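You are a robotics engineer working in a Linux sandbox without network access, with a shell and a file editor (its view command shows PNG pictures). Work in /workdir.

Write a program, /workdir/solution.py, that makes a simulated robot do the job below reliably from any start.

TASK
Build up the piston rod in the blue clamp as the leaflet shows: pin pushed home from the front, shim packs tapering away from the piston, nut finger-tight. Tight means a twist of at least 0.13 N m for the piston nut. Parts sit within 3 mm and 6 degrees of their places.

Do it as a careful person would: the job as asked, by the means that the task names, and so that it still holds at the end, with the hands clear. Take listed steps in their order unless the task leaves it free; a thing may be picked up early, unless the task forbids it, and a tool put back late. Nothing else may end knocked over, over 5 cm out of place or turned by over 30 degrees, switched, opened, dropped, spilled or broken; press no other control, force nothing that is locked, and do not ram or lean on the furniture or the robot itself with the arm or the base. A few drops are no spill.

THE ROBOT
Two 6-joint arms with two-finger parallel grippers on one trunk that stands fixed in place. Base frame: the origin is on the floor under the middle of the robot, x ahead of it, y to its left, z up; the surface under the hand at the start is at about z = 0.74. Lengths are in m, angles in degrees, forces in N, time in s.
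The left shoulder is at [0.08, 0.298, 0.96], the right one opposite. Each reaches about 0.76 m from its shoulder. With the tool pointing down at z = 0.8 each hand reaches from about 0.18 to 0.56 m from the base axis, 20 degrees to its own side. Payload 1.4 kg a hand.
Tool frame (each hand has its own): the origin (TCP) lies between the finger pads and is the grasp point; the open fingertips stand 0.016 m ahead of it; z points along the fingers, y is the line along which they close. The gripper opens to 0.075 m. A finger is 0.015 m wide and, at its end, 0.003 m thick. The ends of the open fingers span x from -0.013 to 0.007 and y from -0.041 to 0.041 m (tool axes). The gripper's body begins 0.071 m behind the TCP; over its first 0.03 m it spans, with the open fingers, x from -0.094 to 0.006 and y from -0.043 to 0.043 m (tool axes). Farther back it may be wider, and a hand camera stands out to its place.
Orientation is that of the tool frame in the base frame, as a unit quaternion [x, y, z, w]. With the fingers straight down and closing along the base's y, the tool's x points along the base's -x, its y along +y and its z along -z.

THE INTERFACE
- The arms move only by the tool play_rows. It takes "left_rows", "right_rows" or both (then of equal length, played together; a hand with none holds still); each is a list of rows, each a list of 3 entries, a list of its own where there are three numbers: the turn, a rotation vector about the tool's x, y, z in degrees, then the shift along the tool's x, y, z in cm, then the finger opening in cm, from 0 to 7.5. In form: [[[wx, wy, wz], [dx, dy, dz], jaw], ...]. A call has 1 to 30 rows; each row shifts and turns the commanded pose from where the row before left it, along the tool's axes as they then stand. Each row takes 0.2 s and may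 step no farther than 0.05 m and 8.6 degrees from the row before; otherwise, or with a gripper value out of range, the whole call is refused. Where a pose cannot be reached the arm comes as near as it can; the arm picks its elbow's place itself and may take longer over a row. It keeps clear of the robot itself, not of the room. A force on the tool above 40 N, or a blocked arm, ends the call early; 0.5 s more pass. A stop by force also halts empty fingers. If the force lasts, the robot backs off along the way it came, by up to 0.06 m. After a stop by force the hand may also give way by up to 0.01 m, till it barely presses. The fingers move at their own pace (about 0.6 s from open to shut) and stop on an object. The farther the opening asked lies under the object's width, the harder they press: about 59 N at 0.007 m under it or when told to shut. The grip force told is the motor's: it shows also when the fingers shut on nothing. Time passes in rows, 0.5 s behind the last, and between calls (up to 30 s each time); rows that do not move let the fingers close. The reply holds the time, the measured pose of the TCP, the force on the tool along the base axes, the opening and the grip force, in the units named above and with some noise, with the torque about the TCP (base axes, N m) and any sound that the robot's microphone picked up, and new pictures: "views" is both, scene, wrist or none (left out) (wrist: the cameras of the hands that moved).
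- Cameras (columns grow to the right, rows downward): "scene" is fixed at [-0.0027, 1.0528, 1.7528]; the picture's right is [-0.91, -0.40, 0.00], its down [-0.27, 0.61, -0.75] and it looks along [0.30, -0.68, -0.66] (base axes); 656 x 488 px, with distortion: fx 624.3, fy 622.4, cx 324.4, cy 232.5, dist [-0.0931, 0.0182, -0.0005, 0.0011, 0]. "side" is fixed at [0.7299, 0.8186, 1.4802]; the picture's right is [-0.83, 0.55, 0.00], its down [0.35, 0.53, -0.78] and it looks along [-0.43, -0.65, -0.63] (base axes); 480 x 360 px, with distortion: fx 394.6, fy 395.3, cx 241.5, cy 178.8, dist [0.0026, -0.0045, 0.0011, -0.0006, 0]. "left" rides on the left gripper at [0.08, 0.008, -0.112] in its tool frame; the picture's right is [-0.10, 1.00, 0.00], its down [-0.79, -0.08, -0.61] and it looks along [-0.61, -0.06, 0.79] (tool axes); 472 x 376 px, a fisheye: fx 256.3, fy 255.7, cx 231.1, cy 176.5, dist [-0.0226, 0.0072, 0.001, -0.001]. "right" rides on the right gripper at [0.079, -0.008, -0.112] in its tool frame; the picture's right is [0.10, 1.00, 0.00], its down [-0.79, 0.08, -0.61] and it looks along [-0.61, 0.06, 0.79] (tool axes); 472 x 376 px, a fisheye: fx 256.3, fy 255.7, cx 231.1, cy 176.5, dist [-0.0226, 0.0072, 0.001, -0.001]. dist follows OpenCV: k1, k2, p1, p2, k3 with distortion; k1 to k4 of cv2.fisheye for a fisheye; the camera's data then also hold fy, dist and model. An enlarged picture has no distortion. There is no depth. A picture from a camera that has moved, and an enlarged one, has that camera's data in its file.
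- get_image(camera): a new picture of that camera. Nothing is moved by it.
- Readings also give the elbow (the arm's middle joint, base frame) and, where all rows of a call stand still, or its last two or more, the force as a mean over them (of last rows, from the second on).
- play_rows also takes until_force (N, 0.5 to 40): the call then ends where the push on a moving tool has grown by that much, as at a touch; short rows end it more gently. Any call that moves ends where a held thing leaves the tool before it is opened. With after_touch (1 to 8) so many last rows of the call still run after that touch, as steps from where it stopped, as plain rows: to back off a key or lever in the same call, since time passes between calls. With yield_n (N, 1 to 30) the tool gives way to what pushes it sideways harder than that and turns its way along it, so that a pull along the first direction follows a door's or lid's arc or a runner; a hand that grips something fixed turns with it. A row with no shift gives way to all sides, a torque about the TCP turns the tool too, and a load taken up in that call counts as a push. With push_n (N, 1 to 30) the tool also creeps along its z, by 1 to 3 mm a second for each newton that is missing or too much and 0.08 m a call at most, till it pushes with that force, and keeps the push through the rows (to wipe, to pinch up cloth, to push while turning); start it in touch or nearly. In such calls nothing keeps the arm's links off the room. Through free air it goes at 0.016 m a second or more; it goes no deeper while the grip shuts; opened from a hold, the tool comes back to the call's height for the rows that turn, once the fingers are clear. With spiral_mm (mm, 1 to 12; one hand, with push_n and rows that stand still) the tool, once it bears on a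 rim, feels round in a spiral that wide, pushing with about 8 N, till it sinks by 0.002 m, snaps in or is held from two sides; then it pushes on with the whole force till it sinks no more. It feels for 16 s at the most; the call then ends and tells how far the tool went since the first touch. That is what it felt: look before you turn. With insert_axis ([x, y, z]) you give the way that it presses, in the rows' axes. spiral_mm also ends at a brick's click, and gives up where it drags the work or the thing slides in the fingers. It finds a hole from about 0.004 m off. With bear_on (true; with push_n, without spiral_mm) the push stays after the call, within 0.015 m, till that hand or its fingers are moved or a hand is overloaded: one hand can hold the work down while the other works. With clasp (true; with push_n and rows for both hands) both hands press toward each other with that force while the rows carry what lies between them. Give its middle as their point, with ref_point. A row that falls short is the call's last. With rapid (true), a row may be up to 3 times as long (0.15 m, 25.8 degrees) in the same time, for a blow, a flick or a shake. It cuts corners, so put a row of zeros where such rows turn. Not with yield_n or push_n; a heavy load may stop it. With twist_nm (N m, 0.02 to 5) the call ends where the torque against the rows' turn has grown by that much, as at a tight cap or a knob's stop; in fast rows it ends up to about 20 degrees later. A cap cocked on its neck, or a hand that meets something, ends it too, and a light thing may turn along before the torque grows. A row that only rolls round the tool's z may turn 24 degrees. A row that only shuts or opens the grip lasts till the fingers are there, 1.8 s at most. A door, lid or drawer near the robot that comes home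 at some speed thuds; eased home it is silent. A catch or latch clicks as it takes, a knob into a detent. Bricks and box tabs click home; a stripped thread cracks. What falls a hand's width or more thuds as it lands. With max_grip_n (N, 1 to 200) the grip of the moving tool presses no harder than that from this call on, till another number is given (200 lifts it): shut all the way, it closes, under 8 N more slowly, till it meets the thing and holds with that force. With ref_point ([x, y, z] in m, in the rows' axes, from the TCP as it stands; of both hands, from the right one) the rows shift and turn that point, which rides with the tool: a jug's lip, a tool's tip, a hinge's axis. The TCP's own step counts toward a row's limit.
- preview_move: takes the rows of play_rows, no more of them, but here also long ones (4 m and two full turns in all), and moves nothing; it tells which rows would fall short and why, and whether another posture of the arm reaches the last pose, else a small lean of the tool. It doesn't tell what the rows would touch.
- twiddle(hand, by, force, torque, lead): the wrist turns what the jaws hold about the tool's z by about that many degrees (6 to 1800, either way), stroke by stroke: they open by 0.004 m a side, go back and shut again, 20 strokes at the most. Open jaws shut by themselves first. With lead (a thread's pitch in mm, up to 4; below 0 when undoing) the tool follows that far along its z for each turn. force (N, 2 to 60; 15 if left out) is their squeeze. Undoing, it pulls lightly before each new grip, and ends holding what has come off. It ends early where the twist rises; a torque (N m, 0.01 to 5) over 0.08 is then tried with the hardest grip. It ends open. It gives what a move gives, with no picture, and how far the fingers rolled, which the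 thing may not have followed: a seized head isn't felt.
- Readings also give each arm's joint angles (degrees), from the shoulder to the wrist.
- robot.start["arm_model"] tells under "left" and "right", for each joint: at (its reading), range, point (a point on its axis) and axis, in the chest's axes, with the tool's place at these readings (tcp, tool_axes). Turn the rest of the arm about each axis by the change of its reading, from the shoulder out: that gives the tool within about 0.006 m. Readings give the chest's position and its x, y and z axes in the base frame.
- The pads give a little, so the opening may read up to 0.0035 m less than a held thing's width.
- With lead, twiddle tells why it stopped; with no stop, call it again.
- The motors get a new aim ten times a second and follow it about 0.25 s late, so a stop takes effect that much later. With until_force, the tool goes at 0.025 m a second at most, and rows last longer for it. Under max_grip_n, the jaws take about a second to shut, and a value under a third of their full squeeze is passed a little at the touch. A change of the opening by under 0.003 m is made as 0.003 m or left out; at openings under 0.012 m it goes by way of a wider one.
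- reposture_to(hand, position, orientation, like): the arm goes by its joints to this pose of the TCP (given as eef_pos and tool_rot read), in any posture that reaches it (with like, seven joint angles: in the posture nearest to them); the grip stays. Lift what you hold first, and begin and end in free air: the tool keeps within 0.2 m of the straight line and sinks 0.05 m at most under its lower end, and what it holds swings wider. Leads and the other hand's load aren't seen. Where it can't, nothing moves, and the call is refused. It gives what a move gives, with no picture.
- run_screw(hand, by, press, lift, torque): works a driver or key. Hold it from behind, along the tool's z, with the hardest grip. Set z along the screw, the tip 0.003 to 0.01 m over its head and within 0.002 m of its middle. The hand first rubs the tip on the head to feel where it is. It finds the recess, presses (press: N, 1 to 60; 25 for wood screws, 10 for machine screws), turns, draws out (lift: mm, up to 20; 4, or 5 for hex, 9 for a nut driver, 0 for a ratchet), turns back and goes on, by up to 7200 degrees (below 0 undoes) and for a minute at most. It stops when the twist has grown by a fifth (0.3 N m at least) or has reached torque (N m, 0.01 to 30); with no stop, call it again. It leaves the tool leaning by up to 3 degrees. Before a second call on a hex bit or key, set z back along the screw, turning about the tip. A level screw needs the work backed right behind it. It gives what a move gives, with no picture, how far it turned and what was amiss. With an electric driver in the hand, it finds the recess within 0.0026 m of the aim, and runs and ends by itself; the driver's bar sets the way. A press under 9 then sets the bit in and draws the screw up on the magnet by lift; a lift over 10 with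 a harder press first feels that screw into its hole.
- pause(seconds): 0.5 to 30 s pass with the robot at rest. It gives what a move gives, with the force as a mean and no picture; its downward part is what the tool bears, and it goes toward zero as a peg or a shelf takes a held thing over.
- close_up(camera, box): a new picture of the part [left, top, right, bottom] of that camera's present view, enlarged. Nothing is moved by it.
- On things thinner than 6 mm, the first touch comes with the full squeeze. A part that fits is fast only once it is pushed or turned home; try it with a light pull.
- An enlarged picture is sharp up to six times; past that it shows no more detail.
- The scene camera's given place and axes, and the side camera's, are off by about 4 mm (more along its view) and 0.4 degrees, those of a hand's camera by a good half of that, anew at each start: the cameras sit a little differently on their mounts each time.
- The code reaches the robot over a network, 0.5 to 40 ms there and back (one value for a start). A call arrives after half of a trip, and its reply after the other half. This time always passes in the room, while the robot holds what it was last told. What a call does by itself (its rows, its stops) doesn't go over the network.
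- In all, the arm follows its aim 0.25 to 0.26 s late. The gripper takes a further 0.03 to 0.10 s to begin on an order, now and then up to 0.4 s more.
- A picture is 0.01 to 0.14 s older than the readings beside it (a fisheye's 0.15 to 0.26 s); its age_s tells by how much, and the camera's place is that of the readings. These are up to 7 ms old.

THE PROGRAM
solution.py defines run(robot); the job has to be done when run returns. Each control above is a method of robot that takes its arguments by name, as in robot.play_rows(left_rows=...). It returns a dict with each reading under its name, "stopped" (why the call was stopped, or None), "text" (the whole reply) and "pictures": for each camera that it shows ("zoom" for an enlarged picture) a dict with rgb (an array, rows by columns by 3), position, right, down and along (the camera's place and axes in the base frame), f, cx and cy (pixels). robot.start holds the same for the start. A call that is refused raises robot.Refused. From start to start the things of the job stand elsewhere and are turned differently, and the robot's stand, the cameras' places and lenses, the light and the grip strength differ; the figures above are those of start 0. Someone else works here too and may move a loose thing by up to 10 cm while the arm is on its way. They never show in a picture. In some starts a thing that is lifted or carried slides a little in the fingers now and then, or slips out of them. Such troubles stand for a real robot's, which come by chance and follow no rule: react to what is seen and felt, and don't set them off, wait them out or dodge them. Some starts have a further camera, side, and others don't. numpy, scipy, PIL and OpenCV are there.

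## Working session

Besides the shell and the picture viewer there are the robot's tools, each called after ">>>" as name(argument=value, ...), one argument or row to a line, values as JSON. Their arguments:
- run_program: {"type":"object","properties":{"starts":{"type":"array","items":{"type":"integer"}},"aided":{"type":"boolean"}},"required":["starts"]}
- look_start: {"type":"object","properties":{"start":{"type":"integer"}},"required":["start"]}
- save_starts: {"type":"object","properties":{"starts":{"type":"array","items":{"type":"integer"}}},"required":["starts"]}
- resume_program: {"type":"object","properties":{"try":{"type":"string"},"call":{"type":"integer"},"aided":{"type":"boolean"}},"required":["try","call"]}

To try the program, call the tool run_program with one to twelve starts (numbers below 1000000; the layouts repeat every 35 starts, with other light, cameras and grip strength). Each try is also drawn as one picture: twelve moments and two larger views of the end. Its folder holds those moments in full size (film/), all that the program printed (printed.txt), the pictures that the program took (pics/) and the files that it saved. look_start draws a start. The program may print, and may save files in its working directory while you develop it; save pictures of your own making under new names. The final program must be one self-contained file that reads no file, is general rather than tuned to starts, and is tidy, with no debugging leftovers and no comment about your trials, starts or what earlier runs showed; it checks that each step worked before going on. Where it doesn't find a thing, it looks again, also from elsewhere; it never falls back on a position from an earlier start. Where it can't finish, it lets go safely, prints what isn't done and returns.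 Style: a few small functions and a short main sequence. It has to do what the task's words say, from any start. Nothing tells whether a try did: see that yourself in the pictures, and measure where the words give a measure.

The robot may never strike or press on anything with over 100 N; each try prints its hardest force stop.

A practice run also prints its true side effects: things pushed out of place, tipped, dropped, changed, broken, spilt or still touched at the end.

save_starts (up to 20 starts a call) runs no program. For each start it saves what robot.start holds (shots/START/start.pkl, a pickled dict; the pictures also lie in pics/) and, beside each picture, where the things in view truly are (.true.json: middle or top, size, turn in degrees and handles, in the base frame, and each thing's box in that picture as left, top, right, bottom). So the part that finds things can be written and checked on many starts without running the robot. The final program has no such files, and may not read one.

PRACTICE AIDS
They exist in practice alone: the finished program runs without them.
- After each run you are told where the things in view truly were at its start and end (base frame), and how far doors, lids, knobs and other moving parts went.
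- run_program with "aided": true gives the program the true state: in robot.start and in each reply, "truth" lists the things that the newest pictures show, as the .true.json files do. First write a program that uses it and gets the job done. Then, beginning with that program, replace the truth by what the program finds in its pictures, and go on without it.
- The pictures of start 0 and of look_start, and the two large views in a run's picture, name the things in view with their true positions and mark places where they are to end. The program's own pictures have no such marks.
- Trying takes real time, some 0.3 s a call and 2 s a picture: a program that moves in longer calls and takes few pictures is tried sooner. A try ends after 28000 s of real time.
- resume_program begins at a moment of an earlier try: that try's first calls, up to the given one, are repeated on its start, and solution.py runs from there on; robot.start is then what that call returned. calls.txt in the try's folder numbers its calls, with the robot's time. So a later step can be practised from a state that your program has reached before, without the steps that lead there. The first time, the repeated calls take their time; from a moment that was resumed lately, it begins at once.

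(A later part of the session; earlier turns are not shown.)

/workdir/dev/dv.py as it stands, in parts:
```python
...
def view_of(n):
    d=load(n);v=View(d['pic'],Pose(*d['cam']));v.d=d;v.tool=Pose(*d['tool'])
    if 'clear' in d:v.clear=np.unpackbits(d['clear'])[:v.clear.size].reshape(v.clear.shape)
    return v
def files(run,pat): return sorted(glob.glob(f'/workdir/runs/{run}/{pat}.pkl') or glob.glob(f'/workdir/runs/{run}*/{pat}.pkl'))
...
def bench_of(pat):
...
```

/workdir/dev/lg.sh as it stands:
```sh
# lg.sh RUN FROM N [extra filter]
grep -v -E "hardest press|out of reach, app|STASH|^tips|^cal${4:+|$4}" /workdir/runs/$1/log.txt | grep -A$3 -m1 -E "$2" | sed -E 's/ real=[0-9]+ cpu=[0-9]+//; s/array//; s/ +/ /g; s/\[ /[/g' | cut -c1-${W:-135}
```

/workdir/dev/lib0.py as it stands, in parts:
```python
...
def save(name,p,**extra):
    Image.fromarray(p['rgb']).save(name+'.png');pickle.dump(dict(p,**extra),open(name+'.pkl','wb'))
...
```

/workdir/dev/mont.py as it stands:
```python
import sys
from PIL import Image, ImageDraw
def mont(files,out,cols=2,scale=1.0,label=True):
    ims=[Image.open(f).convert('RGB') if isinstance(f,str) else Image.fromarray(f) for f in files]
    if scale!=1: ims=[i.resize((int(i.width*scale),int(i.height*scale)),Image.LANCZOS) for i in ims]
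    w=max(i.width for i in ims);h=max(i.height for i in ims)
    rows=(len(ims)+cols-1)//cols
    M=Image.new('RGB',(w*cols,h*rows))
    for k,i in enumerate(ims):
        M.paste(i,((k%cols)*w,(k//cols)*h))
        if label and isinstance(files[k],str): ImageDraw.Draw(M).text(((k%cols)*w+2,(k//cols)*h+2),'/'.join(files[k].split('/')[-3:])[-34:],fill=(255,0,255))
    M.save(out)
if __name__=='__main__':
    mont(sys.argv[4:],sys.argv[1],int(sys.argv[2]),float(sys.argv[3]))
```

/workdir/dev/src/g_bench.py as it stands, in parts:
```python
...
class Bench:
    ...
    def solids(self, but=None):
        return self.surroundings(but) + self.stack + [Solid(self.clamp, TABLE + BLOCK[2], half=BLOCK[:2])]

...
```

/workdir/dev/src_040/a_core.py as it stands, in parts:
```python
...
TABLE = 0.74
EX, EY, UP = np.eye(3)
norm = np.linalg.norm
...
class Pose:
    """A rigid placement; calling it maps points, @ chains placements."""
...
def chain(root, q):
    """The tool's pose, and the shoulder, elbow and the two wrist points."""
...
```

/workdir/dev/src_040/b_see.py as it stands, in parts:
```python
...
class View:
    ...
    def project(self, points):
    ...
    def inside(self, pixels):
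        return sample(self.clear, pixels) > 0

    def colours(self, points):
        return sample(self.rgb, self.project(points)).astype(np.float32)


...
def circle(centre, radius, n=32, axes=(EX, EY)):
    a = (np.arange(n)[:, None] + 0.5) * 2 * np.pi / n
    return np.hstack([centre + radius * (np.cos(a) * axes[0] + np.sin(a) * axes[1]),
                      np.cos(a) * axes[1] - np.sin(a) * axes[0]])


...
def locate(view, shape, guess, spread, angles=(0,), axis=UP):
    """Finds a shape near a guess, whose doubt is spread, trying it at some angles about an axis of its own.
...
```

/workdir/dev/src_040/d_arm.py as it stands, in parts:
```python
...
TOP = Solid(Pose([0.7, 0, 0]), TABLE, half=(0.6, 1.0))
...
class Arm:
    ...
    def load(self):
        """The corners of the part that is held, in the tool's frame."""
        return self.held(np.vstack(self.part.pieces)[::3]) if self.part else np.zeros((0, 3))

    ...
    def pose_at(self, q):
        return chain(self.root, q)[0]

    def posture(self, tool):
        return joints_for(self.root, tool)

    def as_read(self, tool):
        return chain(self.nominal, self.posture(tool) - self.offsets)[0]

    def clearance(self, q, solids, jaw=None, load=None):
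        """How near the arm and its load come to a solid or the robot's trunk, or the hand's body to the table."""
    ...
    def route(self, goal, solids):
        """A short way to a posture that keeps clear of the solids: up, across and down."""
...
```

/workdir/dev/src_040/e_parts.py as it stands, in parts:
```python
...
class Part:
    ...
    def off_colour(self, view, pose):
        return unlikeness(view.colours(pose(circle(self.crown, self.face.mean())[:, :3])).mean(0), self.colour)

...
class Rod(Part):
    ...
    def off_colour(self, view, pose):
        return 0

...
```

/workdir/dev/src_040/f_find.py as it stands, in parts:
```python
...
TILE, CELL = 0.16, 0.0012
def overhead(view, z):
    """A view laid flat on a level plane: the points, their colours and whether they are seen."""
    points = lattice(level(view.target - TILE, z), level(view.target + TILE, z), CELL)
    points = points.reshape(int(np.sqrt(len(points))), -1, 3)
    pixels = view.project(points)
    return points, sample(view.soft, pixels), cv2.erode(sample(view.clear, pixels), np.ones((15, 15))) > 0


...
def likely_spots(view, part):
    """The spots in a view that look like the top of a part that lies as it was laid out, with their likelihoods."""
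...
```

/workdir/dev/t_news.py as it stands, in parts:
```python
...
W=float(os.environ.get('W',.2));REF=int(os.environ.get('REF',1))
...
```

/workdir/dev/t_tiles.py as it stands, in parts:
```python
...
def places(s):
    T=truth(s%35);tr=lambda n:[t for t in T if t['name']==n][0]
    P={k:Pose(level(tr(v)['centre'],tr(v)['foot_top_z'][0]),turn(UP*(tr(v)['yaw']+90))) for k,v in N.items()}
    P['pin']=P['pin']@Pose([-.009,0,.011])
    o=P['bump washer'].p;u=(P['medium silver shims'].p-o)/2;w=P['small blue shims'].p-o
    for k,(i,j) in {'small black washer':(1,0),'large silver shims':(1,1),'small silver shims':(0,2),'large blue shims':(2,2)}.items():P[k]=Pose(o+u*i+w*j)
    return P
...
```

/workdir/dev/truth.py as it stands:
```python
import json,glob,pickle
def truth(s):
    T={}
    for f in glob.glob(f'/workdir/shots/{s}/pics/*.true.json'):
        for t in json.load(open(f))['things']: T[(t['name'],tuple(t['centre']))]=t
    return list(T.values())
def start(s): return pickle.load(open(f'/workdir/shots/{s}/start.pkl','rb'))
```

```bash
cd /workdir; grep -E "^  !#(25[0-9]|26[0-9])" runs/041_start52/log.txt | cut -c1-420; grep -E "^#(25[3-9]|26[0-9]|27[0-5]) " runs/041_start52/verbose.txt | sed -E 's/ +/ /g' | cut -c1-170; tail -30 runs/041_start52/printed.txt | cut -c1-250; ls runs/041_start52 | grep -v -E 'pkl|jpg'; ls runs/041_start52/film
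```

```text
  !#265 play_rows {} STOP stopped in row 18 (left hand): the arm was blocked (forearm on something outside); the commanded pose is now the measured one ['the left forearm leant on something, up to 42 N', 'hardest press of base, trunk or arm so far: 42 N']
  !#266 play_rows {} STOP stopped in row 6 (left hand): the arm was blocked (forearm on something outside); the commanded pose is now the measured one ['the left forearm leant on something, up to 46 N', 'hardest press of base, trunk or arm so far: 46 N']
  !#267 play_rows {} STOP None ['hardest press of base, trunk or arm so far: 46 N']
  !#268 play_rows {} STOP None ['hardest press of base, trunk or arm so far: 46 N']
  !#269 play_rows {} STOP None ['hardest press of base, trunk or arm so far: 46 N']
#253 l pin_sight cmd [ 0.8 1. -4.1] went [ 0.1 0. -0.2] lead [ 2.8 15.7 -92.1] F [ 4.2 6. 28.2] w 0.0343 0.0 T [-0.58 -0.15 0.09]
#254 l pin_sight cmd [0. 0. 0.] went [-0.4 -1.3 -1.4] lead [ 3.2 17. -90.7] F [ 3.3 3.6 28.3] w 0.0204 51.7 T [ 0.07 -0.27 0. ]
#255 l pin_sight cmd [-0. -0. 5.] went [-0.1 -0.1 0.3] lead [ 3.3 17.1 -86. ] F [ 5.4 3.8 27.6] w 0.0204 52.2 T [-0.03 0.01 -0.05]
#256 l pin_sight cmd [0.1 0.1 5. ] went [-0.2 -0.1 0.2] lead [ 3.6 17.3 -81.2] F [ 6. 5.1 25.6] w 0.0204 52.6 T [-0.04 0.06 -0.05]
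#257 l pin_sight cmd [0.3 0.2 5. ] went [0.4 0. 0.4] lead [ 3.5 17.5 -76.6] F [ 5.1 4.5 23.9] w 0.0204 51.9 T [-0.12 0.09 -0.01]
#258 l pin_sight cmd [-0.1 0.2 5. ] went [-0.1 0.2 0.2] lead [ 3.5 17.5 -71.9] F [ 4.3 2. 21.5] w 0.0204 51.9 T [-0.06 0.03 0.04]
#259 l pin_sight cmd [-0. -0. 4.9] went [-0.2 -0.4 0. ] lead [ 3.7 17.9 -67. ] F [ 4.1 2.6 19.4] w 0.0204 51.7 T [-0.1 0.01 0.05]
#260 l pin_sight cmd [0.2 0.4 4.9] went [0. 0.2 0.1] lead [ 3.9 18.1 -62.2] F [ 2.3 0.9 18.6] w 0.0204 51.4 T [-0.02 -0.05 0.02]
#261 l pin_sight cmd [0.2 0.2 4.8] went [0. 0.1 0.3] lead [ 4. 18.2 -57.7] F [ 1.4 0.5 17.1] w 0.0204 52.0 T [-0.03 -0.01 0.03]
#262 l pin_sight cmd [0.2 0.1 4.5] went [-0.1 -0.1 0.3] lead [ 4.3 18.4 -53.5] F [ 3.5 1.4 15.9] w 0.0204 51.7 T [-0.14 0.11 0.08]
#263 l pin_sight cmd [0.3 0.2 4.2] went [0.1 0. 0. ] lead [ 4.5 18.6 -49.3] F [ 0.5 -0.6 12.9] w 0.0204 51.6 T [-0.03 0.02 0.03]
#264 l pin_sight cmd [ 0. 0. 30.] went [-3.1 4. 2.5] lead [ 7.6 14.6 -21.8] F [ 1.8 -1.2 4.9] w 0.0204 52.8 T [-0.16 0.13 0.03]
#265 l pin_sight cmd [ -81.4 -150.3 68.9] went [-49.8 8.4 121.9] lead [0. 0. 0.] F [ 0.3 1.1 -0.3] w 0.0204 52.2 T [-0.02 -0.05 0.02]
#266 l pin_sight cmd [ -24. -144.1 -74.9] went [19.6 19.2 -5.6] lead [0. 0. 0.] F [-0.7 1.7 -0.3] w 0.0204 51.8 T [-0.05 -0.02 0.05]
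#267 l pin_sight cmd [ -43.6 -163.3 -69.3] went [ -53.2 -167.9 -66.5] lead [ 9.6 4.6 -2.8] F [-0.3 -0.5 0. ] w 0.0204 52.3 T [0.03 0.03 0.03]
#268 l pin_sight cmd [ 9.6 4.5 -32.6] went [ 7.7 3.8 -33.8] lead [11.5 5.3 -1.6] F [0.2 0.8 0.6] w 0.0204 51.7 T [-0.01 0.03 -0.04]
#269 l pin_sight cmd [1.9 0.7 1.2] went [2.7 2. 1.2] lead [10.7 4. -1.6] F [-0.5 1. -1.1] w 0.0204 52.2 T [-0.02 -0.02 0.02]
#270 l pin_sight cmd [-0.8 -1.3 -0. ] went [-0.1 -0.1 -0.1] lead [10.1 2.9 -1.6] F [-0.3 0. 0.5] w 0.0204 52.1 T [0.01 0.03 0. ]
#271 l pin_sight cmd [-0.7 -1.2 0.1] went [-0.6 -1. 0.2] lead [10. 2.7 -1.7] F [-1. 0. 0.2] w 0.0204 51.6 T [-0.03 0.03 0. ]
#272 l pin_sight cmd [ 0. 0. -3.] went [-0.2 0.5 -2.4] lead [10.2 2.2 -2.3] F [-0.2 0.4 0. ] w 0.0204 52.7 T [-0.02 0. -0.01]
#273 l pin_sight cmd [ 0. 0. -3.] went [-0.3 -0.4 -3. ] lead [10.5 2.6 -2.3] F [-0.3 0.8 0.5] w 0.0204 52.3 T [0. 0.01 0.01]
#274 l pin_sight cmd [ 0. 0. -3.] went [ 0.2 0.3 -3.6] lead [10.3 2.3 -1.7] F [-0.3 0.6 0.5] w 0.0204 51.6 T [-0.04 0.02 -0.02]
#275 l pin_sight cmd [ 0. 0. -6.1] went [-0.6 0.1 -5.1] lead [10.9 2.2 -2.7] F [-1.4 1.2 0.3] w 0.0204 51.7 T [-0.02 0.02 0.01]
calls.txt
film
film.png
log.txt
pics
printed.txt
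solution.py
state_bumprubber.pk
state_bumpwasher.pk
state_endcover.pk
state_largeblueshims.pk
state_largesilvershims.pk
state_mediumsilvershims.pk
state_nut.pk
state_nutwasher.pk
state_pin.pk
state_piston.pk
state_rod.pk
state_rodseal.pk
state_sealhead.pk
state_sealkeeper.pk
state_smallblueshims.pk
state_smallsilvershims.pk
state_spring.pk
state_springcollar.pk
state_stopplate.pk
verbose.txt
00_0s.png
01_38s.png
02_91s.png
03_157s.png
04_217s.png
05_340s.png
06_527s.png
07_733s.png
08_902s.png
09_1053s.png
10_1297s.png
11_1483s.png
```

```bash
cd /workdir; grep -E "^#(23[0-9]|24[0-9]|25[0-2]) " runs/041_start52/verbose.txt | sed -E 's/ +/ /g' | cut -c1-150; python3 -c "
from PIL import Image
im=Image.open('runs/041_start52/film/05_340s.png');print(im.size);im.convert('RGB').save('tmp/a.jpg',quality=85)"
```

```text
#231 r near cmd [-133.5 -578.5 173. ] went [-130.1 -580.7 171.1] lead [-0.6 0.9 1.4] F [ 0.4 0.9 -1.5] w 0.075 0.0 T [-0.02 -0.03 -0.02]
#232 l near cmd [ 181.1 -189.1 -229. ] went [ 180.2 -188.3 -229.2] lead [-0. -0.7 1.6] F [-2.9 -0.4 0.7] w 0.0344 0.1 T [ 0.05 -0.02 -0.02]
#235 l pin_sight cmd [ -6.2 -2. -33.7] went [ -6.6 -2.9 -31.9] lead [ 0.3 0.5 -0.3] F [-1.1 -0.3 0.5] w 0.0344 0.1 T [ 0.01 -0.02 0.02]
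#236 l pin_sight cmd [ 0.5 0.9 -15.1] went [ 1.1 1. -6. ] lead [-0.3 0.4 -9.4] F [-1.6 0.7 4.3] w 0.0344 0.1 T [-0.03 -0.04 0.05]
#237 l pin_sight cmd [-0.6 -0.1 -9.1] went [-0.5 -1.4 -0.6] lead [ -0.4 1.8 -17.8] F [2.1 2.2 5.4] w 0.0344 0.1 T [-0.07 -0.01 0.01]
#238 l pin_sight cmd [-0.1 1.3 -8.5] went [ 0.2 0.5 -1.1] lead [ -0.8 2.6 -25.2] F [4.8 3.3 8. ] w 0.0344 0.1 T [-0.16 -0.04 0.02]
#239 l pin_sight cmd [-0.3 0.8 -7.4] went [-0.1 0.2 -1. ] lead [ -1. 3.2 -31.6] F [ 0.4 2.7 10.6] w 0.0344 0.1 T [-0.16 -0.05 0.06]
#240 l pin_sight cmd [-0.2 0.6 -6.4] went [ 0. 0. -0.4] lead [ -1.2 3.9 -37.6] F [ 0.8 3.4 11.1] w 0.0344 0.1 T [-0.24 -0.03 0.04]
#241 l pin_sight cmd [-0.2 0.6 -6. ] went [ 0.1 -0.1 -0.3] lead [ -1.6 4.6 -43.3] F [ 2.2 4. 14.3] w 0.0344 0.0 T [-0.28 -0.05 0.07]
#242 l pin_sight cmd [-0.3 0.7 -5.7] went [-0.1 -0.2 -0.2] lead [ -1.8 5.6 -48.8] F [ 3.3 5.4 16.1] w 0.0344 0.0 T [-0.37 -0.1 0.06]
#243 l pin_sight cmd [-0.2 0.9 -5.5] went [ 0. 0. -0.3] lead [ -2. 6.5 -54. ] F [ 1.9 5.7 17.4] w 0.0343 0.0 T [-0.38 -0.12 0.09]
#246 l pin_sight cmd [ 1.1 1.5 -6.1] went [ 0.4 0.2 -0.5] lead [ -1.4 7.9 -59.7] F [ 1.8 5. 19.5] w 0.0344 0.1 T [-0.4 -0.1 0.11]
#247 l pin_sight cmd [ 0.7 1.3 -5.6] went [ 0.1 -0.2 -0.1] lead [ -0.8 9.3 -65.1] F [ 5.8 6.4 20.3] w 0.0344 0.1 T [-0.48 -0.07 0.14]
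#248 l pin_sight cmd [ 0.6 1.5 -5.5] went [ 0.1 0.4 -0.5] lead [ -0.3 10.4 -70.1] F [ 1.8 6. 21.4] w 0.0343 0.0 T [-0.46 -0.15 0.12]
#249 l pin_sight cmd [ 0.5 1.1 -5. ] went [-0.1 0. -0.2] lead [ 0.3 11.5 -74.9] F [ 3.8 6.1 23.1] w 0.0343 0.0 T [-0.48 -0.16 0.11]
#250 l pin_sight cmd [ 0.6 1.1 -4.8] went [ 0. -0.2 0. ] lead [ 0.9 12.8 -79.7] F [ 5.1 7.9 23.4] w 0.0343 0.0 T [-0.61 -0.13 0.12]
#251 l pin_sight cmd [ 0.6 1.3 -4.8] went [ 0.2 0.3 -0.3] lead [ 1.3 13.7 -84.1] F [ 4.2 6.2 26.1] w 0.0343 0.1 T [-0.51 -0.06 0.12]
#252 l pin_sight cmd [ 0.4 1. -4.5] went [-0.4 0. -0.4] lead [ 2.1 14.7 -88.2] F [ 4.9 6.2 27.6] w 0.0344 0.0 T [-0.5 -0.11 0.13]
(640, 400)
```

View /workdir/tmp/a.jpg

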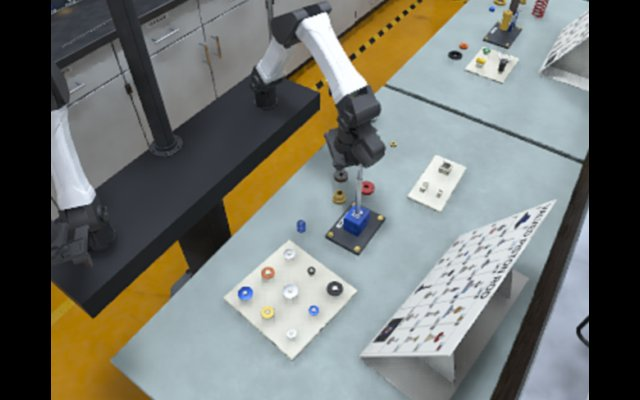

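```bash
cd /workdir/dev; cat > t_52.py <<'E'
from dv import *
b=bench_of('041_start52/state_rod.pk');a=b.arms[0];print(a.offsets.round(1),a.root,b.clamp.p)
q0=np.array([3,65,71,73,-21,-32.]);q1=np.array([-59,50,102,47,30,56.])
t0=a.pose_at(q0)+UP*.03;a.read=a.as_read(t0);a.jaw=0;a.width=np.array(.02)
w=a.route(a.posture(a.pose_at(q1)+UP*.04),b.solids(b.pin)+[TOP]);w=[a.joints]+[np.array(x) for x in w]
for p,q in zip(w,w[1:]):
  for s in np.linspace(p,q,8)[1:] if abs(p-q).max()>25 else [q]:
    tool,L=chain(a.root,s);print(s.round(),tool.p.round(3),'rod %.3f'%a.clearance(s,b.stack[:1]),'w',L[2].round(3),L[3].round(3))
E
python3 t_52.py; grep -E "^ ?26[4-6]" ../runs/041_start52/calls.txt | cut -c1-300
```

```text
[ 0.6  0.3 -0.5  0.8 -0.5 -0.7] [0.0665 0.2988 0.9596] [0.4881 0.1304 0.74  ]
264 334.6 s play_rows
265 340.0 s play_rows
266 341.7 s play_rowsTraceback (most recent call last):
  File "/workdir/dev/t_52.py", line 5, in <module>
    w=a.route(a.posture(a.pose_at(q1)+UP*.04),b.solids(b.pin)+[TOP]);w=[a.joints]+[np.array(x) for x in w]
  File "<string>", line 666, in route
dv.Trouble: no clear way for the left arm
```

```bash
cd /workdir; grep -v -E "hardest press|STASH|^tips|^cal|^ (mark|in hand|hover|slid|narrow)|^  look" runs/041_start55/log.txt | sed -E 's/ real=[0-9]+ cpu=[0-9]+//; s/array//; s/ +/ /g; s/\[ /[/g' | grep -A42 -m1 '== rod seal 0' | cut -c1-190
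```

```text
== rod seal 0 #575 t=695
 plan left lean 45 45 [-53. 44. 102. 48. -43. 110.] [-33. -5. 115. 25. 0. -0.] [0.2025 -0.0336 0.7583] [0.3797 0.0843 0.9947]
 sight [4.2 3.1 -0.2][0.1 -0.8 3.4] 0.92 col 0.9
 !#580 play_rows {} STOP None ["left hand out of reach, approached as far as the arm can: row 1 (row 1: the arm would meet the robot's body; short by 0.003 m and 0.0 degrees)"]
 !#581 play_rows {} STOP None ["left hand out of reach, approached as far as the arm can: row 1 (row 1: the arm would meet the robot's body; short by 0.009 m and 0.0 degrees)"]
 !#582 play_rows {} STOP None ["left hand out of reach, approached as far as the arm can: row 1 (row 1: the arm would meet the robot's body; short by 0.01 m and 0.0 degrees)"]
 !#583 play_rows {} STOP None ["left hand out of reach, approached as far as the arm can: row 1 (row 1: the arm would meet the robot's body; short by 0.009 m and 0.0 degrees)"]
 !#584 play_rows {} STOP None ["left hand out of reach, approached as far as the arm can: row 1 (row 1: the arm would meet the robot's body; short by 0.01 m and 0.0 degrees)"]
 !#585 play_rows {} STOP None ["left hand out of reach, approached as far as the arm can: row 1 (row 1: the arm would meet the robot's body; short by 0.009 m and 0.0 degrees)"]
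 !#586 play_rows {} STOP None ["left hand out of reach, approached as far as the arm can: row 1 (row 1: the arm would meet the robot's body; short by 0.009 m and 0.0 degrees)"]
 !#587 play_rows {} STOP None ["left hand out of reach, approached as far as the arm can: row 1 (row 1: the arm would meet the robot's body; short by 0.01 m and 0.0 degrees)"]
 sight [-0.2 -0.3 -0.5][0. -0.3 -3.9] 0.9 col 1.5
 !#590 play_rows {} STOP None ["left hand out of reach, approached as far as the arm can: row 1 (row 1: the arm would meet the robot's body; short by 0.011 m and 0.0 degrees)"]
 !#591 play_rows {} STOP None ["left hand out of reach, approached as far as the arm can: row 1 (row 1: the arm would meet the robot's body; short by 0.011 m and 0.0 degrees)"]
 !#592 play_rows {} STOP None ["left hand out of reach, approached as far as the arm can: row 1 (row 1: the arm would meet the robot's body; short by 0.009 m and 0.0 degrees)"]
 !#593 play_rows {} STOP None ["left hand out of reach, approached as far as the arm can: row 1 (row 1: the arm would meet the robot's body; short by 0.01 m and 0.0 degrees)"]
 !#594 play_rows {} STOP None ["left hand out of reach, approached as far as the arm can: row 1 (row 1: the arm would meet the robot's body; short by 0.011 m and 0.0 degrees)"]
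 !#595 play_rows {} STOP None ["left hand out of reach, approached as far as the arm can: row 1 (row 1: the arm would meet the robot's body; short by 0.01 m and 0.0 degrees)"]
 !#596 play_rows {} STOP None ["left hand out of reach, approached as far as the arm can: row 1 (row 1: the arm would meet the robot's body; short by 0.009 m and 0.0 degrees)"]
 !#597 play_rows {} STOP None ["left hand out of reach, approached as far as the arm can: row 1 (row 1: the arm would meet the robot's body; short by 0.01 m and 0.0 degrees)"]
 grip #598 err [-0.4 -0.8 8.9] rot [0.1 -0.1 0.2] F [0.5 0.6 0.1] w 0.0 23.2
 !#600 play_rows {} STOP None ["left hand out of reach, approached as far as the arm can: row 1 (row 1: the arm would meet the robot's body; short by 0.006 m and 0.0 degrees)"]
 !#601 play_rows {} STOP None ["left hand out of reach, approached as far as the arm can: row 1 (row 1: the arm would meet the robot's body; short by 0.005 m and 0.0 degrees)"]
 !#602 play_rows {} STOP None ["left hand out of reach, approached as far as the arm can: row 1 (row 1: the arm would meet the robot's body; short by 0.006 m and 0.0 degrees)"]
 !#603 play_rows {} STOP None ["left hand out of reach, approached as far as the arm can: row 1 (row 1: the arm would meet the robot's body; short by 0.005 m and 0.0 degrees)"]
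 !#604 play_rows {} STOP None ["left hand out of reach, approached as far as the arm can: row 1 (row 1: the arm would meet the robot's body; short by 0.004 m and 0.0 degrees)"]
 !#605 play_rows {} STOP None ["left hand out of reach, approached as far as the arm can: row 1 (row 1: the arm would meet the robot's body; short by 0.006 m and 0.0 degrees)"]
 !#606 play_rows {} STOP None ["left hand out of reach, approached as far as the arm can: row 1 (row 1: the arm would meet the robot's body; short by 0.006 m and 0.0 degrees)"]
 !#607 play_rows {} STOP None ["left hand out of reach, approached as far as the arm can: row 1 (row 1: the arm would meet the robot's body; short by 0.006 m and 0.0 degrees)"]
 sight [-0.3 -0.1 0.1][0. 0.1 -0.6] 0.87 col 1.4
 !#610 play_rows {} STOP None ["left hand out of reach, approached as far as the arm can: row 1 (row 1: the arm would meet the robot's body; short by 0.005 m and 0.0 degrees)"]
 !#611 play_rows {} STOP None ["left hand out of reach, approached as far as the arm can: row 1 (row 1: the arm would meet the robot's body; short by 0.006 m and 0.0 degrees)"]
 !#612 play_rows {} STOP None ["left hand out of reach, approached as far as the arm can: row 1 (row 1: the arm would meet the robot's body; short by 0.006 m and 0.0 degrees)"]
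 !#613 play_rows {} STOP None ["left hand out of reach, approached as far as the arm can: row 1 (row 1: the arm would meet the robot's body; short by 0.006 m and 0.0 degrees)"]
 !#614 play_rows {} STOP None ["left hand out of reach, approached as far as the arm can: row 1 (row 1: the arm would meet the robot's body; short by 0.006 m and 0.0 degrees)"]
 !#615 play_rows {} STOP None ["left hand out of reach, approached as far as the arm can: row 1 (row 1: the arm would meet the robot's body; short by 0.006 m and 0.0 degrees)"]
 !#616 play_rows {} STOP None ["left hand out of reach, approached as far as the arm can: row 1 (row 1: the arm would meet the robot's body; short by 0.005 m and 0.0 degrees)"]
 !#617 play_rows {} STOP None ["left hand out of reach, approached as far as the arm can: row 1 (row 1: the arm would meet the robot's body; short by 0.005 m and 0.0 degrees)"]
 grip #618 err [-0.8 -1. 9.6] rot [0.1 0. 0. ] F [-1.1 0.5 -0.4] w 0.0 27.1
 !#620 play_rows {} STOP None ["left hand out of reach, approached as far as the arm can: row 1 (row 1: the arm would meet the robot's body; short by 0.008 m and 0.0 degrees)"]
 !#621 play_rows {} STOP None ["left hand out of reach, approached as far as the arm can: row 1 (row 1: the arm would meet the robot's body; short by 0.007 m and 0.0 degrees)"]
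 !#622 play_rows {} STOP None ["left hand out of reach, approached as far as the arm can: row 1 (row 1: the arm would meet the robot's body; short by 0.008 m and 0.0 degrees)"]
 !#623 play_rows {} STOP None ["left hand out of reach, approached as far as the arm can: row 1 (row 1: the arm would meet the robot's body; short by 0.007 m and 0.0 degrees)"]
```

```bash
cd /workdir; grep -v -E "hardest press|STASH|^tips|^cal|^ (mark|in hand|hover|slid|narrow)|^  look|out of reach, app" runs/041_start55/log.txt | sed -E 's/ real=[0-9]+ cpu=[0-9]+//; s/array//; s/ +/ /g; s/\[ /[/g' > tmp/l55.txt; grep -A22 -m1 '== rod seal 0' tmp/l55.txt | tail -16 | cut -c1-150; echo ...; grep -A60 -m1 '== medium silver shims 0' tmp/l55.txt | cut -c1-150
```

```text
 sight [-0.4 0.1 0.1][-0. -0. 0.4] 0.9 col 1.6
 grip #638 err [-0.9 -1.2 8.6] rot [-0.3 -0. -0.1] F [-0.6 0.9 0. ] w 0.0 37.6
TROUBLE the grip missed it #640 t=762
== rod seal 1 #640 t=762
survey #689 t=810 missing ['medium silver shims'] {'small silver shims': [0.417, -0.292, 0.762]}
 seek w 0.46 [0.1979 0.303 0.75 ] 2 score 0.27 (([0.1774, 0.3029, 0.8135]), 'tilt 0') #696 t=842
 seek w 0.00 [0.1951 -0.0397 0.7441] 2 score 0.82 (([0.1933, -0.035 , 0.7447]), 'tilt 1') #703 t=861
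 move rod seal left lean -25 -25 [-56. 61. 73. 66. -15. -36.] [47. 65. 66. 72. -11. -25.] [0.1993 -0.0369 0.7582] [0.3374 0.5261 0.7582]
TROUBLE no clear way for the left arm #704 t=871
== rod seal 2 #704 t=871
survey #751 t=924 missing ['medium silver shims'] {}
 seek w 0.41 [0.5054 0.3804 0.75 ] 2 score 0.37 (([0.5082, 0.3823, 0.7592]), 'tilt 36') #757 t=947
 seek w 0.00 [0.1933 -0.035 0.7447] 2 score 0.80 (([0.1945, -0.0355, 0.7459]), 'tilt 1') #764 t=966
 plan left lean 45 45 [-53. 44. 102. 48. -43. 110.] [-33. -5. 115. 25. 0. -0.] [0.2001 -0.0332 0.7596] [0.3797 0.0843 0.9946]
 sight [0.6 4.2 -1.8][1.1 -0.4 -2.8] 0.9 col 1.0
 sight [0.3 0.1 -0.2][0. -0.1 1.8] 0.87 col 1.8
...
== medium silver shims 0 #1223 t=1413
 seat [-4.5 -2.6 -0.9][-1.7 -1.1 -0.3] 0.42
TROUBLE it was not found #1226 t=1415
== medium silver shims 1 #1226 t=1415
survey #1274 t=1459 missing [] {}
 plan right lean 45 45 [26. 56. 79. 3. -16. 17.] [49. 18. 91. 26. 0. -0.] [0.602 -0.0681 0.7738] [0.3825 0.0747 0.9884]
 sight [15.4 2.8 -5.8][-0.3 0.2 -2. ] 0.6 col 1.4
 sight [0.1 0.4 4.1][-0.7 0.9 -0.1] 0.17 col 2.5
 grip #1291 err [1. 1. 1.2] rot [-0.1 0.2 0.2] F [0. -0.5 -0.3] w 0.0 33.8
 sight [-13.3 -1. -6.6][-0.1 -0.1 -4.7] 0.33 col 1.4
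 grip #1299 err [0.8 0.3 -1.3] rot [0.2 0.3 0. ] F [0. -0.5 -0.3] w 0.0 24.4
 sight [-4.5 -2.5 -8.4][-0.1 0.3 -0.7] 0.32 col 1.3
 grip #1308 err [0.6 -0.2 4.5] rot [0.1 0.5 0.1] F [0.6 0.9 -0.2] w 0.0 19.2
TROUBLE the grip missed it #1310 t=1506
== medium silver shims 2 #1310 t=1506
survey #1358 t=1551 missing [] {'small silver shims': [0.652, -0.066, 0.762]}
 seek w 0.76 [0.7609 -0.08 0.75 ] 1 score 0.75 (([0.7443, -0.0764, 0.754 ]), 'tilt 88') #1361 t=1561
TROUBLE it lies out of reach #1362 t=1566
== medium silver shims 3 #1362 t=1566
survey #1409 t=1610 missing [] {}
 seek w 0.73 [0.6228 -0.0347 0.75 ] 2 score 0.47 (([0.6381, -0.0441, 0.7495]), 'tilt 38') #1416 t=1632
 seek w 0.00 [0.7443 -0.0764 0.754 ] 1 score 0.76 (([0.7467, -0.0787, 0.754 ]), 'tilt 90') #1419 t=1641
TROUBLE it lies out of reach #1420 t=1646
== medium silver shims 4 #1420 t=1646
survey #1467 t=1690 missing [] {}
 seek w 0.70 [0.6228 -0.0766 0.75 ] 2 score 0.64 (([0.6239, -0.0899, 0.7613]), 'tilt 58') #1474 t=1708
 seek w 0.00 [0.7467 -0.0787 0.754 ] 1 score 0.76 (([0.7463, -0.0751, 0.754 ]), 'tilt 90') #1478 t=1723
TROUBLE it lies out of reach #1479 t=1728
== medium silver shims 5 #1479 t=1728
survey #1526 t=1772 missing [] {}
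 seek w 0.70 [0.7273 -0.0023 0.75 ] 2 score 0.68 (([0.6652, -0.0368, 0.8112]), 'tilt 42') #1533 t=1789
 seek w 0.00 [0.7463 -0.0751 0.754 ] 1 score 0.78 (([0.747 , -0.0782, 0.754 ]), 'tilt 90') #1536 t=1797
TROUBLE it lies out of reach #1537 t=1803
== medium silver shims 6 #1537 t=1803
survey #1584 t=1846 missing [] {}
 seek w 0.69 [0.6674 -0.0599 0.75 ] 2 score 0.57 (([0.6713, -0.0557, 0.7502]), 'tilt 43') #1591 t=1864
 seek w 0.00 [0.747 -0.0782 0.754 ] 1 score 0.80 (([0.7501, -0.0771, 0.754 ]), 'tilt 81') #1595 t=1879
TROUBLE it lies out of reach #1596 t=1884
== medium silver shims 7 #1596 t=1884
survey #1643 t=1928 missing [] {}
 seek w 0.67 [0.8244 -0.0215 0.75 ] 0 score 0.00 None #1643 t=1928
 seek w 0.00 [0.7501 -0.0771 0.754 ] 1 score 0.78 (([0.745, -0.077, 0.754]), 'tilt 90') #1646 t=1937
TROUBLE it lies out of reach #1647 t=1942
== medium silver shims 8 #1647 t=1942
survey #1694 t=1986 missing [] {}
 seek w 0.62 [0.6145 -0.1162 0.75 ] 2 score 0.35 (([0.6277, -0.1132, 0.758 ]), 'tilt 70') #1700 t=1998
 seek w 0.00 [0.745 -0.077 0.754] 1 score 0.78 (([0.745 , -0.0769, 0.754 ]), 'tilt 89') #1703 t=2006
TROUBLE it lies out of reach #1704 t=2012
== medium silver shims 9 #1704 t=2012
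survey #1751 t=2056 missing [] {}
 seek w 0.64 [0.6288 -0.0572 0.75 ] 2 score 0.45 (([0.6375, -0.0465, 0.7514]), 'tilt 50') #1758 t=2074
 seek w 0.00 [0.745 -0.0769 0.754 ] 1 score 0.78 (([0.7507, -0.0754, 0.7539]), 'tilt 78') #1762 t=2088
TROUBLE it lies out of reach #1763 t=2094
FAILED medium silver shims: it lies out of reach #1763 t=2094
== small silver shims 0 #1763 t=2094
 plan right lean 45 45 [21. 64. 63. 8. -0. 0.] [49. 18. 91. 26. 0. -0.] [0.6472 -0.0693 0.7738] [0.3825 0.0747 0.9885]
 sight [8.5 4.7 -0.4][-0.1 0. -1. ] 0.68 col 1.7
 sight [-0.8 3.1 -1.9][0.1 -0.1 -0.1] 0.28 col 3.7
 grip #1780 err [6.3 2.7 7.5] rot [-0.7 0.4 -0.2] F [0.1 0. -0.7] w 0.0 14.4
 sight [5.8 -4. 4.5][0.1 0.1 0.9] 0.63 col 2.5
 grip #1794 err [0.8 1.4 -2.2] rot [-0.8 -4.7 -2.1] F [-1.3 -0.2 0.5] w 0.0 10.8
```

```bash
cd /workdir; grep -E "^survey" tmp/l55.txt | head -6 | cut -c1-200; cd dev; cat t_tiles.py | head -40; python3 - <<'E'
from dv import *
b=bench_of('041_start55/state_rod.pk')
for p in b.loose:print(p.name,p.pose.p.round(3))
print(b.clamp.p)
from t_tiles import places
print({k:v.p.round(3).tolist() for k,v in places(20).items() if 'silver' in k})
E
python3 -c "
from PIL import Image
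im=Image.open('/workdir/runs/041_start55/film.png');print(im.size);w,h=im.size;im.crop((0,h*3//5-20,w,h)).convert('RGB').save('/workdir/tmp/a.jpg',quality=85)"
```

```text
survey #102 t=113 missing ['medium silver shims'] {}
survey #149 t=190 missing ['large silver shims'] {}
survey #513 t=583 missing [] {'medium silver shims': [0.322, 0.387, 0.762], 'small silver shims': [0.604, -0.066, 0.762]}
survey #689 t=810 missing ['medium silver shims'] {'small silver shims': [0.417, -0.292, 0.762]}
survey #751 t=924 missing ['medium silver shims'] {}
survey #1274 t=1459 missing [] {}
from dv import *
from truth import *
N={'bump washer':'bump washer','bump rubber':'bump rubber','end cover':'end cover','seal head':'seal head','rod seal':'rod seal','seal keeper':'seal keeper','spring':'top-out spring','spring collar':'spring collar','stop plate':'stop plate','small blue shims':'small shim pack','piston':'banded piston','medium silver shims':'medium shim pack','rod':'eyed piston rod','pin':'clamp pin'}
def places(s):
    T=truth(s%35);tr=lambda n:[t for t in T if t['name']==n][0]
    P={k:Pose(level(tr(v)['centre'],tr(v)['foot_top_z'][0]),turn(UP*(tr(v)['yaw']+90))) for k,v in N.items()}
    P['pin']=P['pin']@Pose([-.009,0,.011])
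    o=P['bump washer'].p;u=(P['medium silver shims'].p-o)/2;w=P['small blue shims'].p-o
    for k,(i,j) in {'small black washer':(1,0),'large silver shims':(1,1),'small silver shims':(0,2),'large blue shims':(2,2)}.items():P[k]=Pose(o+u*i+w*j)
    return P
def tiles_of(d):
    V=[]
    for f in sorted(glob.glob(f'/workdir/runs/{d}/*_tile.pkl')):
        v=view_of(f);fg=FINGER[FINGER[:,2]>-.05]+EY*v.d['w']/2
        for c in (fg,fg*[1,-1,1]):v.hide(v.tool(c))
        v.target=v.d['point'];v.arm=v.d['arm'];v.name=f.split('/')[-1][:3];V.append(v)
    return V
SETS=[(f'028_start{s}',s) for s in (5,21,30,2,14,16,20)]+[('010_start0',0)]
if __name__=='__main__':
    out=[]
    for d,s in SETS:
        V=tiles_of(d);P=places(s)
        tab={a:np.median(np.vstack([v.rgb[::8,::8].reshape(-1,3) for v in V if v.arm==a]),0) for a in('left','right')};print(s,tab)
        for part in rings():
            for v in V:
                g=Pose(P[part.name].p)
                if norm((g.p-v.target)[:2])>.15 or not v.inside(v.project(g(circle(UP*0,part.radius+.01)[:,:3]))).all():continue
                t=time.time();pose,sh=locate(v,part.shape,g,[.7,.7,8,.008,.008,.003],part.spins);t=time.time()-t
                r={'bump rubber':.0097,'spring':.0098,'seal head':.017}.get(part.name,(part.radius+(.008 if part.name in('bump washer','end cover','rod seal','seal keeper','spring collar') else .0055))/2)
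                c=v.colours(pose(circle(UP*part.height,r)[:,:3]))
                out.append((s,part.name,v.name,sh,pose.p,pose.p-g.p,c.mean(0),tab[v.arm],t))
    pickle.dump(out,open('/workdir/tmp/cols.pk','wb'))
    for part in rings():
        o=[x for x in out if x[1]==part.name];sh=np.array([x[3] for x in o]);g=[x for x in o if x[3]>.6]
        c=np.sqrt(np.array([x[6] for x in g])+4)/np.sqrt(np.array([x[7] for x in g])+4);raw=np.log(np.array([x[6] for x in g])+10);rel=raw-np.log(np.array([x[7] for x in g])+10)
        f=lambda l:np.c_[l.mean(1),l[:,0]-l[:,1],l[:,2]-l[:,1]]
        print('%-20s'%part.name,len(o),'share',np.percentile(sh,[0,20,50]).round(2),'rgb',np.median([x[6] for x in g],0).round(),'rel',f(rel).mean(0).round(2),f(rel).std(0).round(2),'raw sd',f(raw).std(0).round(2),'t %.2f'%np.mean([x[8] for x in o]))
pin [0.494 0.284 0.772]
bump washer [ 0.474 -0.155  0.762]
bump rubber [0.208 0.309 0.74 ]
end cover [0.258 0.031 0.74 ]
seal head [0.307 0.413 0.74 ]
rod seal [ 0.196 -0.037  0.74 ]
seal keeper [ 0.312 -0.167  0.762]
spring [0.43  0.479 0.74 ]
spring collar [0.226 0.402 0.74 ]
stop plate [ 0.353 -0.263  0.762]
small blue shims [ 0.447 -0.222  0.762]
large blue shims [ 0.284 -0.234  0.762]
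piston [0.359 0.249 0.74 ]
(1280, 1000)Traceback (most recent call last):
  File "<stdin>", line 3, in <module>
AttributeError: 'NoneType' object has no attribute 'p'
```

View /workdir/tmp/a.jpg

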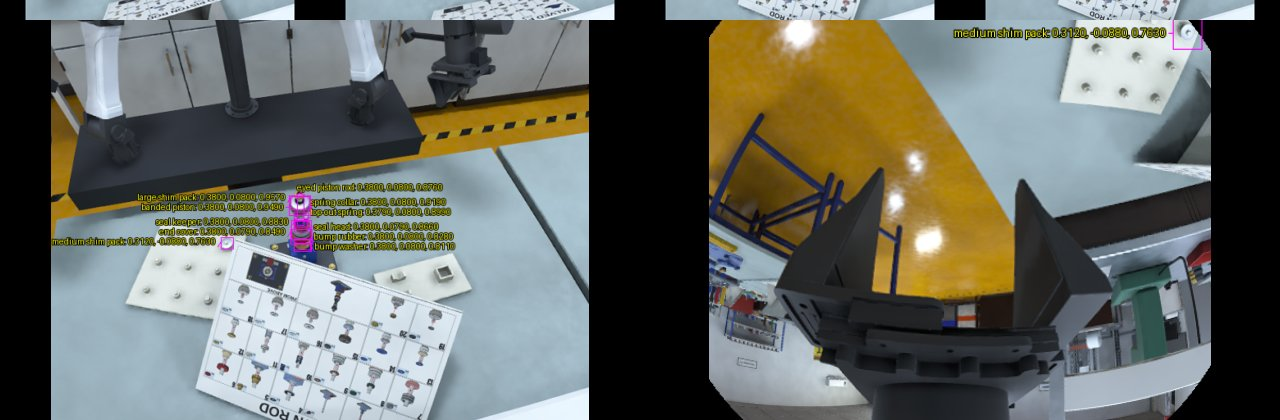

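```bash
cd /workdir/dev; cat > t_55.py <<'E'
from t_tiles import *
import dv
V=[view_of(f) for f in files('041_start55','0[01]*_tile')]
for v in V:v.target=v.d['point']
V=V[:30];print(len(V))
P=places(20);b=bench_of('041_start55/state_rod.pk');ims=[]
for n in ('medium silver shims','large silver shims','small silver shims'):
  part=[p for p in b.loose if p.name==n][0];g=P[n]+[.0,.003,0]
  for k,v in enumerate(V):
    if norm((g.p-v.target)[:2])>.16 or not v.inside(v.project(g.p[None])).all():continue
    pose,sh=locate(v,part.shape,Pose(g.p),[.7,.7,8,.008,.008,.003])
    L=[(round(float(l),2)) for l,s,_ in likely_spots(v,part) if norm((s-pose.p)[:2])<.01]
    print(n,k,pose.p.round(3),'share %.2f col %.1f'%(sh,part.off_colour(v,pose)),L,v.colours(pose(circle(part.crown,part.face.mean())[:,:3])).mean(0).round())
    u=v.project(pose.p).astype(int);im=np.pad(v.rgb,((50,50),(50,50),(0,0)))[u[1]:u[1]+100,u[0]:u[0]+100];ims.append(im)
  print(sorted([(round(float(l),2),s[:2].round(2).tolist()) for v in V[:15] for l,s,_ in likely_spots(v,part)],reverse=True)[:10])
mont(ims,'/workdir/tmp/a.jpg',8,1.5)
E
python3 t_55.py
```

```text
30
medium silver shims 9 [ 0.331 -0.104  0.762] share 0.59 col 1.0 [0.32] [232. 236. 236.]
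medium silver shims 25 [ 0.339 -0.101  0.761] share 0.97 col 0.6 [0.77] [217. 232. 244.]
[(0.86, [0.22, 0.4]), (0.85, [0.22, 0.4]), (0.8, [0.3, 0.41]), (0.78, [0.31, 0.41]), (0.64, [0.42, -0.29]), (0.62, [0.4, -0.13]), (0.57, [0.61, -0.06]), (0.49, [0.61, -0.07]), (0.47, [0.75, -0.0]), (0.47, [0.19, -0.05])]
large silver shims 9 [ 0.378 -0.192  0.76 ] share 0.75 col 1.1 [0.46] [247. 255. 255.]
large silver shims 10 [ 0.379 -0.197  0.761] share 0.99 col 0.8 [0.54] [234. 245. 253.]
large silver shims 14 [ 0.375 -0.197  0.758] share 0.87 col 0.9 [0.54] [238. 250. 255.]
large silver shims 28 [ 0.376 -0.196  0.76 ] share 0.80 col 0.9 [0.47] [241. 250. 255.]
large silver shims 29 [ 0.368 -0.197  0.761] share 0.60 col 1.1 [0.37] [247. 251. 251.]
[(0.85, [0.3, 0.41]), (0.84, [0.31, 0.41]), (0.79, [0.22, 0.4]), (0.7, [0.22, 0.39]), (0.68, [0.35, 0.25]), (0.63, [0.36, 0.25]), (0.6, [0.47, -0.16]), (0.54, [0.38, -0.2]), (0.54, [0.37, -0.2]), (0.51, [0.81, 0.21])]
small silver shims 13 [ 0.417 -0.291  0.76 ] share 0.95 col 0.3 [0.71] [187. 201. 221.]
small silver shims 14 [ 0.415 -0.29   0.76 ] share 0.91 col 0.8 [0.51] [231. 246. 253.]
small silver shims 28 [ 0.419 -0.288  0.759] share 1.00 col 0.5 [0.57] [208. 223. 242.]
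[(0.84, [0.22, 0.4]), (0.81, [0.22, 0.4]), (0.79, [0.3, 0.41]), (0.77, [0.31, 0.41]), (0.75, [0.6, -0.06]), (0.75, [0.6, -0.07]), (0.74, [0.4, -0.13]), (0.71, [0.42, -0.29]), (0.69, [0.41, -0.13]), (0.68, [0.75, -0.0])]
```

View /workdir/tmp/a.jpg

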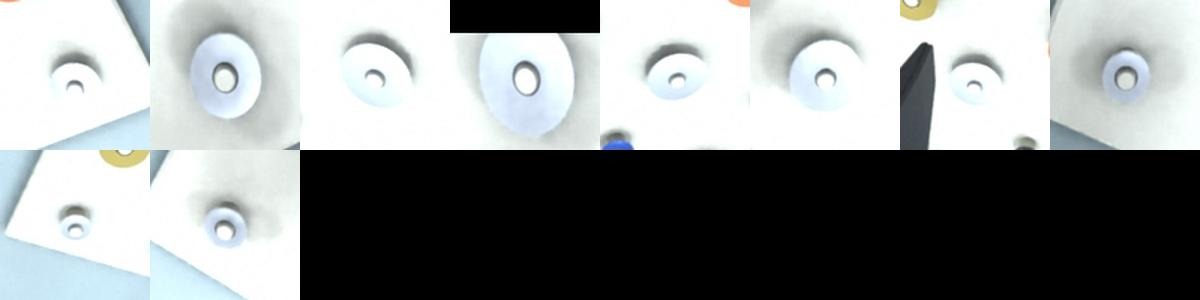

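```bash
cd /workdir; for f in runs/0{35,39,41}_*/log.txt; do awk -v f=${f%/log.txt} '/^==/{p=$0; sub(/ #.*/,"",p)} /no longer where/{w=1; q=p} /^survey/{ if(w){l=$0; sub(/#.*missing/,"",l); print substr(f,6) " " q ": " substr(l,1,200)}; w=0}' $f; done; echo; grep -h -E "^survey" runs/0{39,41}_*/log.txt | grep -v "missing \[\]" | sed -E 's/#[0-9]+ t=[0-9]+ real=[0-9]+ cpu=[0-9]+//' | cut -c1-110 | sort | uniq -c | sort -rn | head -20
```

```text
035_start11 == seal head 0: survey  [] {'seal head': [0.352, 0.083, 0.738]}
035_start18 == spring 0: survey  [] {'spring': [0.355, 0.405, 0.74]}
035_start19 == spring collar 1: survey  ['spring collar'] {}
039_start34 == seal head 0: survey  [] {'seal head': [0.402, 0.368, 0.74]}
039_start35 == spring 0: survey  [] {'spring': [0.258, 0.421, 0.74]}
039_start36 == bump rubber 0: survey  [] {'bump rubber': [0.425, 0.346, 0.74]}
039_start41 == rod 1: survey  [] {}
039_start41 == rod 2: survey  [] {}
039_start41 == rod 3: survey  [] {}
039_start41 == rod 4: survey  ['spring collar'] {'end cover': [0.496, -0.013, 0.74]}
039_start42 == seal head 0: survey  [] {'seal head': [0.407, 0.27, 0.74]}
039_start43 == bump rubber 0: survey  [] {'bump rubber': [0.405, 0.187, 0.74], 'spring': [0.623, -0.066, 0.74]}
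041_start47 == spring 0: survey  [] {'spring': [0.239, -0.025, 0.74]}
041_start51 == spring collar 0: survey  [] {}
041_start51 == spring collar 2: survey  [] {}
041_start51 == spring collar 3: survey  [] {}
041_start51 == spring collar 4: survey  [] {}
041_start51 == spring collar 5: survey  [] {}
041_start51 == spring collar 6: survey  [] {}
041_start51 == spring collar 7: survey  [] {}
041_start54 == end cover 0: survey  [] {'end cover': [0.383, 0.593, 0.74]}
041_start55 == small silver shims 1: survey  [] {}
041_start55 == small silver shims 2: survey  [] {}

      2 survey  missing ['medium silver shims'] {}
      1 survey  missing ['spring collar'] {}
      1 survey  missing ['spring collar'] {'end cover': [0.496, -0.013, 0.74]}
      1 survey  missing ['small silver shims'] {}
      1 survey  missing ['medium silver shims'] {'small silver shims': [0.417, -0.292, 0.762]}
      1 survey  missing ['large silver shims'] {}
```

```bash
cd /workdir/dev; cat truth.py; python3 - <<'E'
from truth import *
import json,numpy as np
C=json.load(open('clamps.json'))
print(sorted({t['name'] for s in range(35) for t in truth(s)}))
for s in range(0,35):
    L=[t for t in truth(s) if 'leaf' in t['name'] or 'card' in t['name'] or 'sheet' in t['name']]
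    if s<1:print(L)
    for t in L:print(s,np.round(t['centre'],2),t['yaw'],C[str(s)] if isinstance(C,dict) else C[s],end=' | ')
E
```

```text
import json,glob,pickle
def truth(s):
    T={}
    for f in glob.glob(f'/workdir/shots/{s}/pics/*.true.json'):
        for t in json.load(open(f))['things']: T[(t['name'],tuple(t['centre']))]=t
    return list(T.values())
def start(s): return pickle.load(open(f'/workdir/shots/{s}/start.pkl','rb'))
['banded piston', 'bump rubber', 'bump washer', 'clamp pin', 'end cover', 'eyed piston rod', 'large shim pack', 'medium shim pack', 'rod seal', 'seal head', 'seal keeper', 'small shim pack', 'spring collar', 'stop plate', 'top-out spring']
[]
```

```bash
cd /workdir/dev; cat > t_leaf.py <<'E'
from dv import *
def tiles(run,n=15):
    V=[view_of(f) for f in files(run,'*_tile')[:n]]
    for v in V:v.target=v.d['point']
    return V
def mosaic(V,f=lambda v,pts,soft:soft**2-4):
    G=np.zeros((1000,700,3));W=np.zeros((1000,700))
    for v in V:
        pts,soft,seen=overhead(v,TABLE);i=((pts[...,1]+.5)/CELL).astype(int).clip(0,999);j=((pts[...,0]-.1)/CELL).astype(int).clip(0,699)
        w=seen/(.01+norm((pts-v.target)[...,:2],axis=-1));m=w>W[i,j];G[i[m],j[m]]=f(v,pts,soft)[m];W[i[m],j[m]]=w[m]
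    return cv2.dilate(G.clip(0,255).astype(np.uint8),np.ones((2,2))).transpose(1,0,2)[::-1,::-1]
if __name__=='__main__':mont([mosaic(tiles(r)) for r in sys.argv[1:]],'/workdir/tmp/a.jpg',3,.45)
E
python3 t_leaf.py 041_start55 041_start51 041_start49 041_start45 041_start46 039_start43
```

```text
(no output)
```

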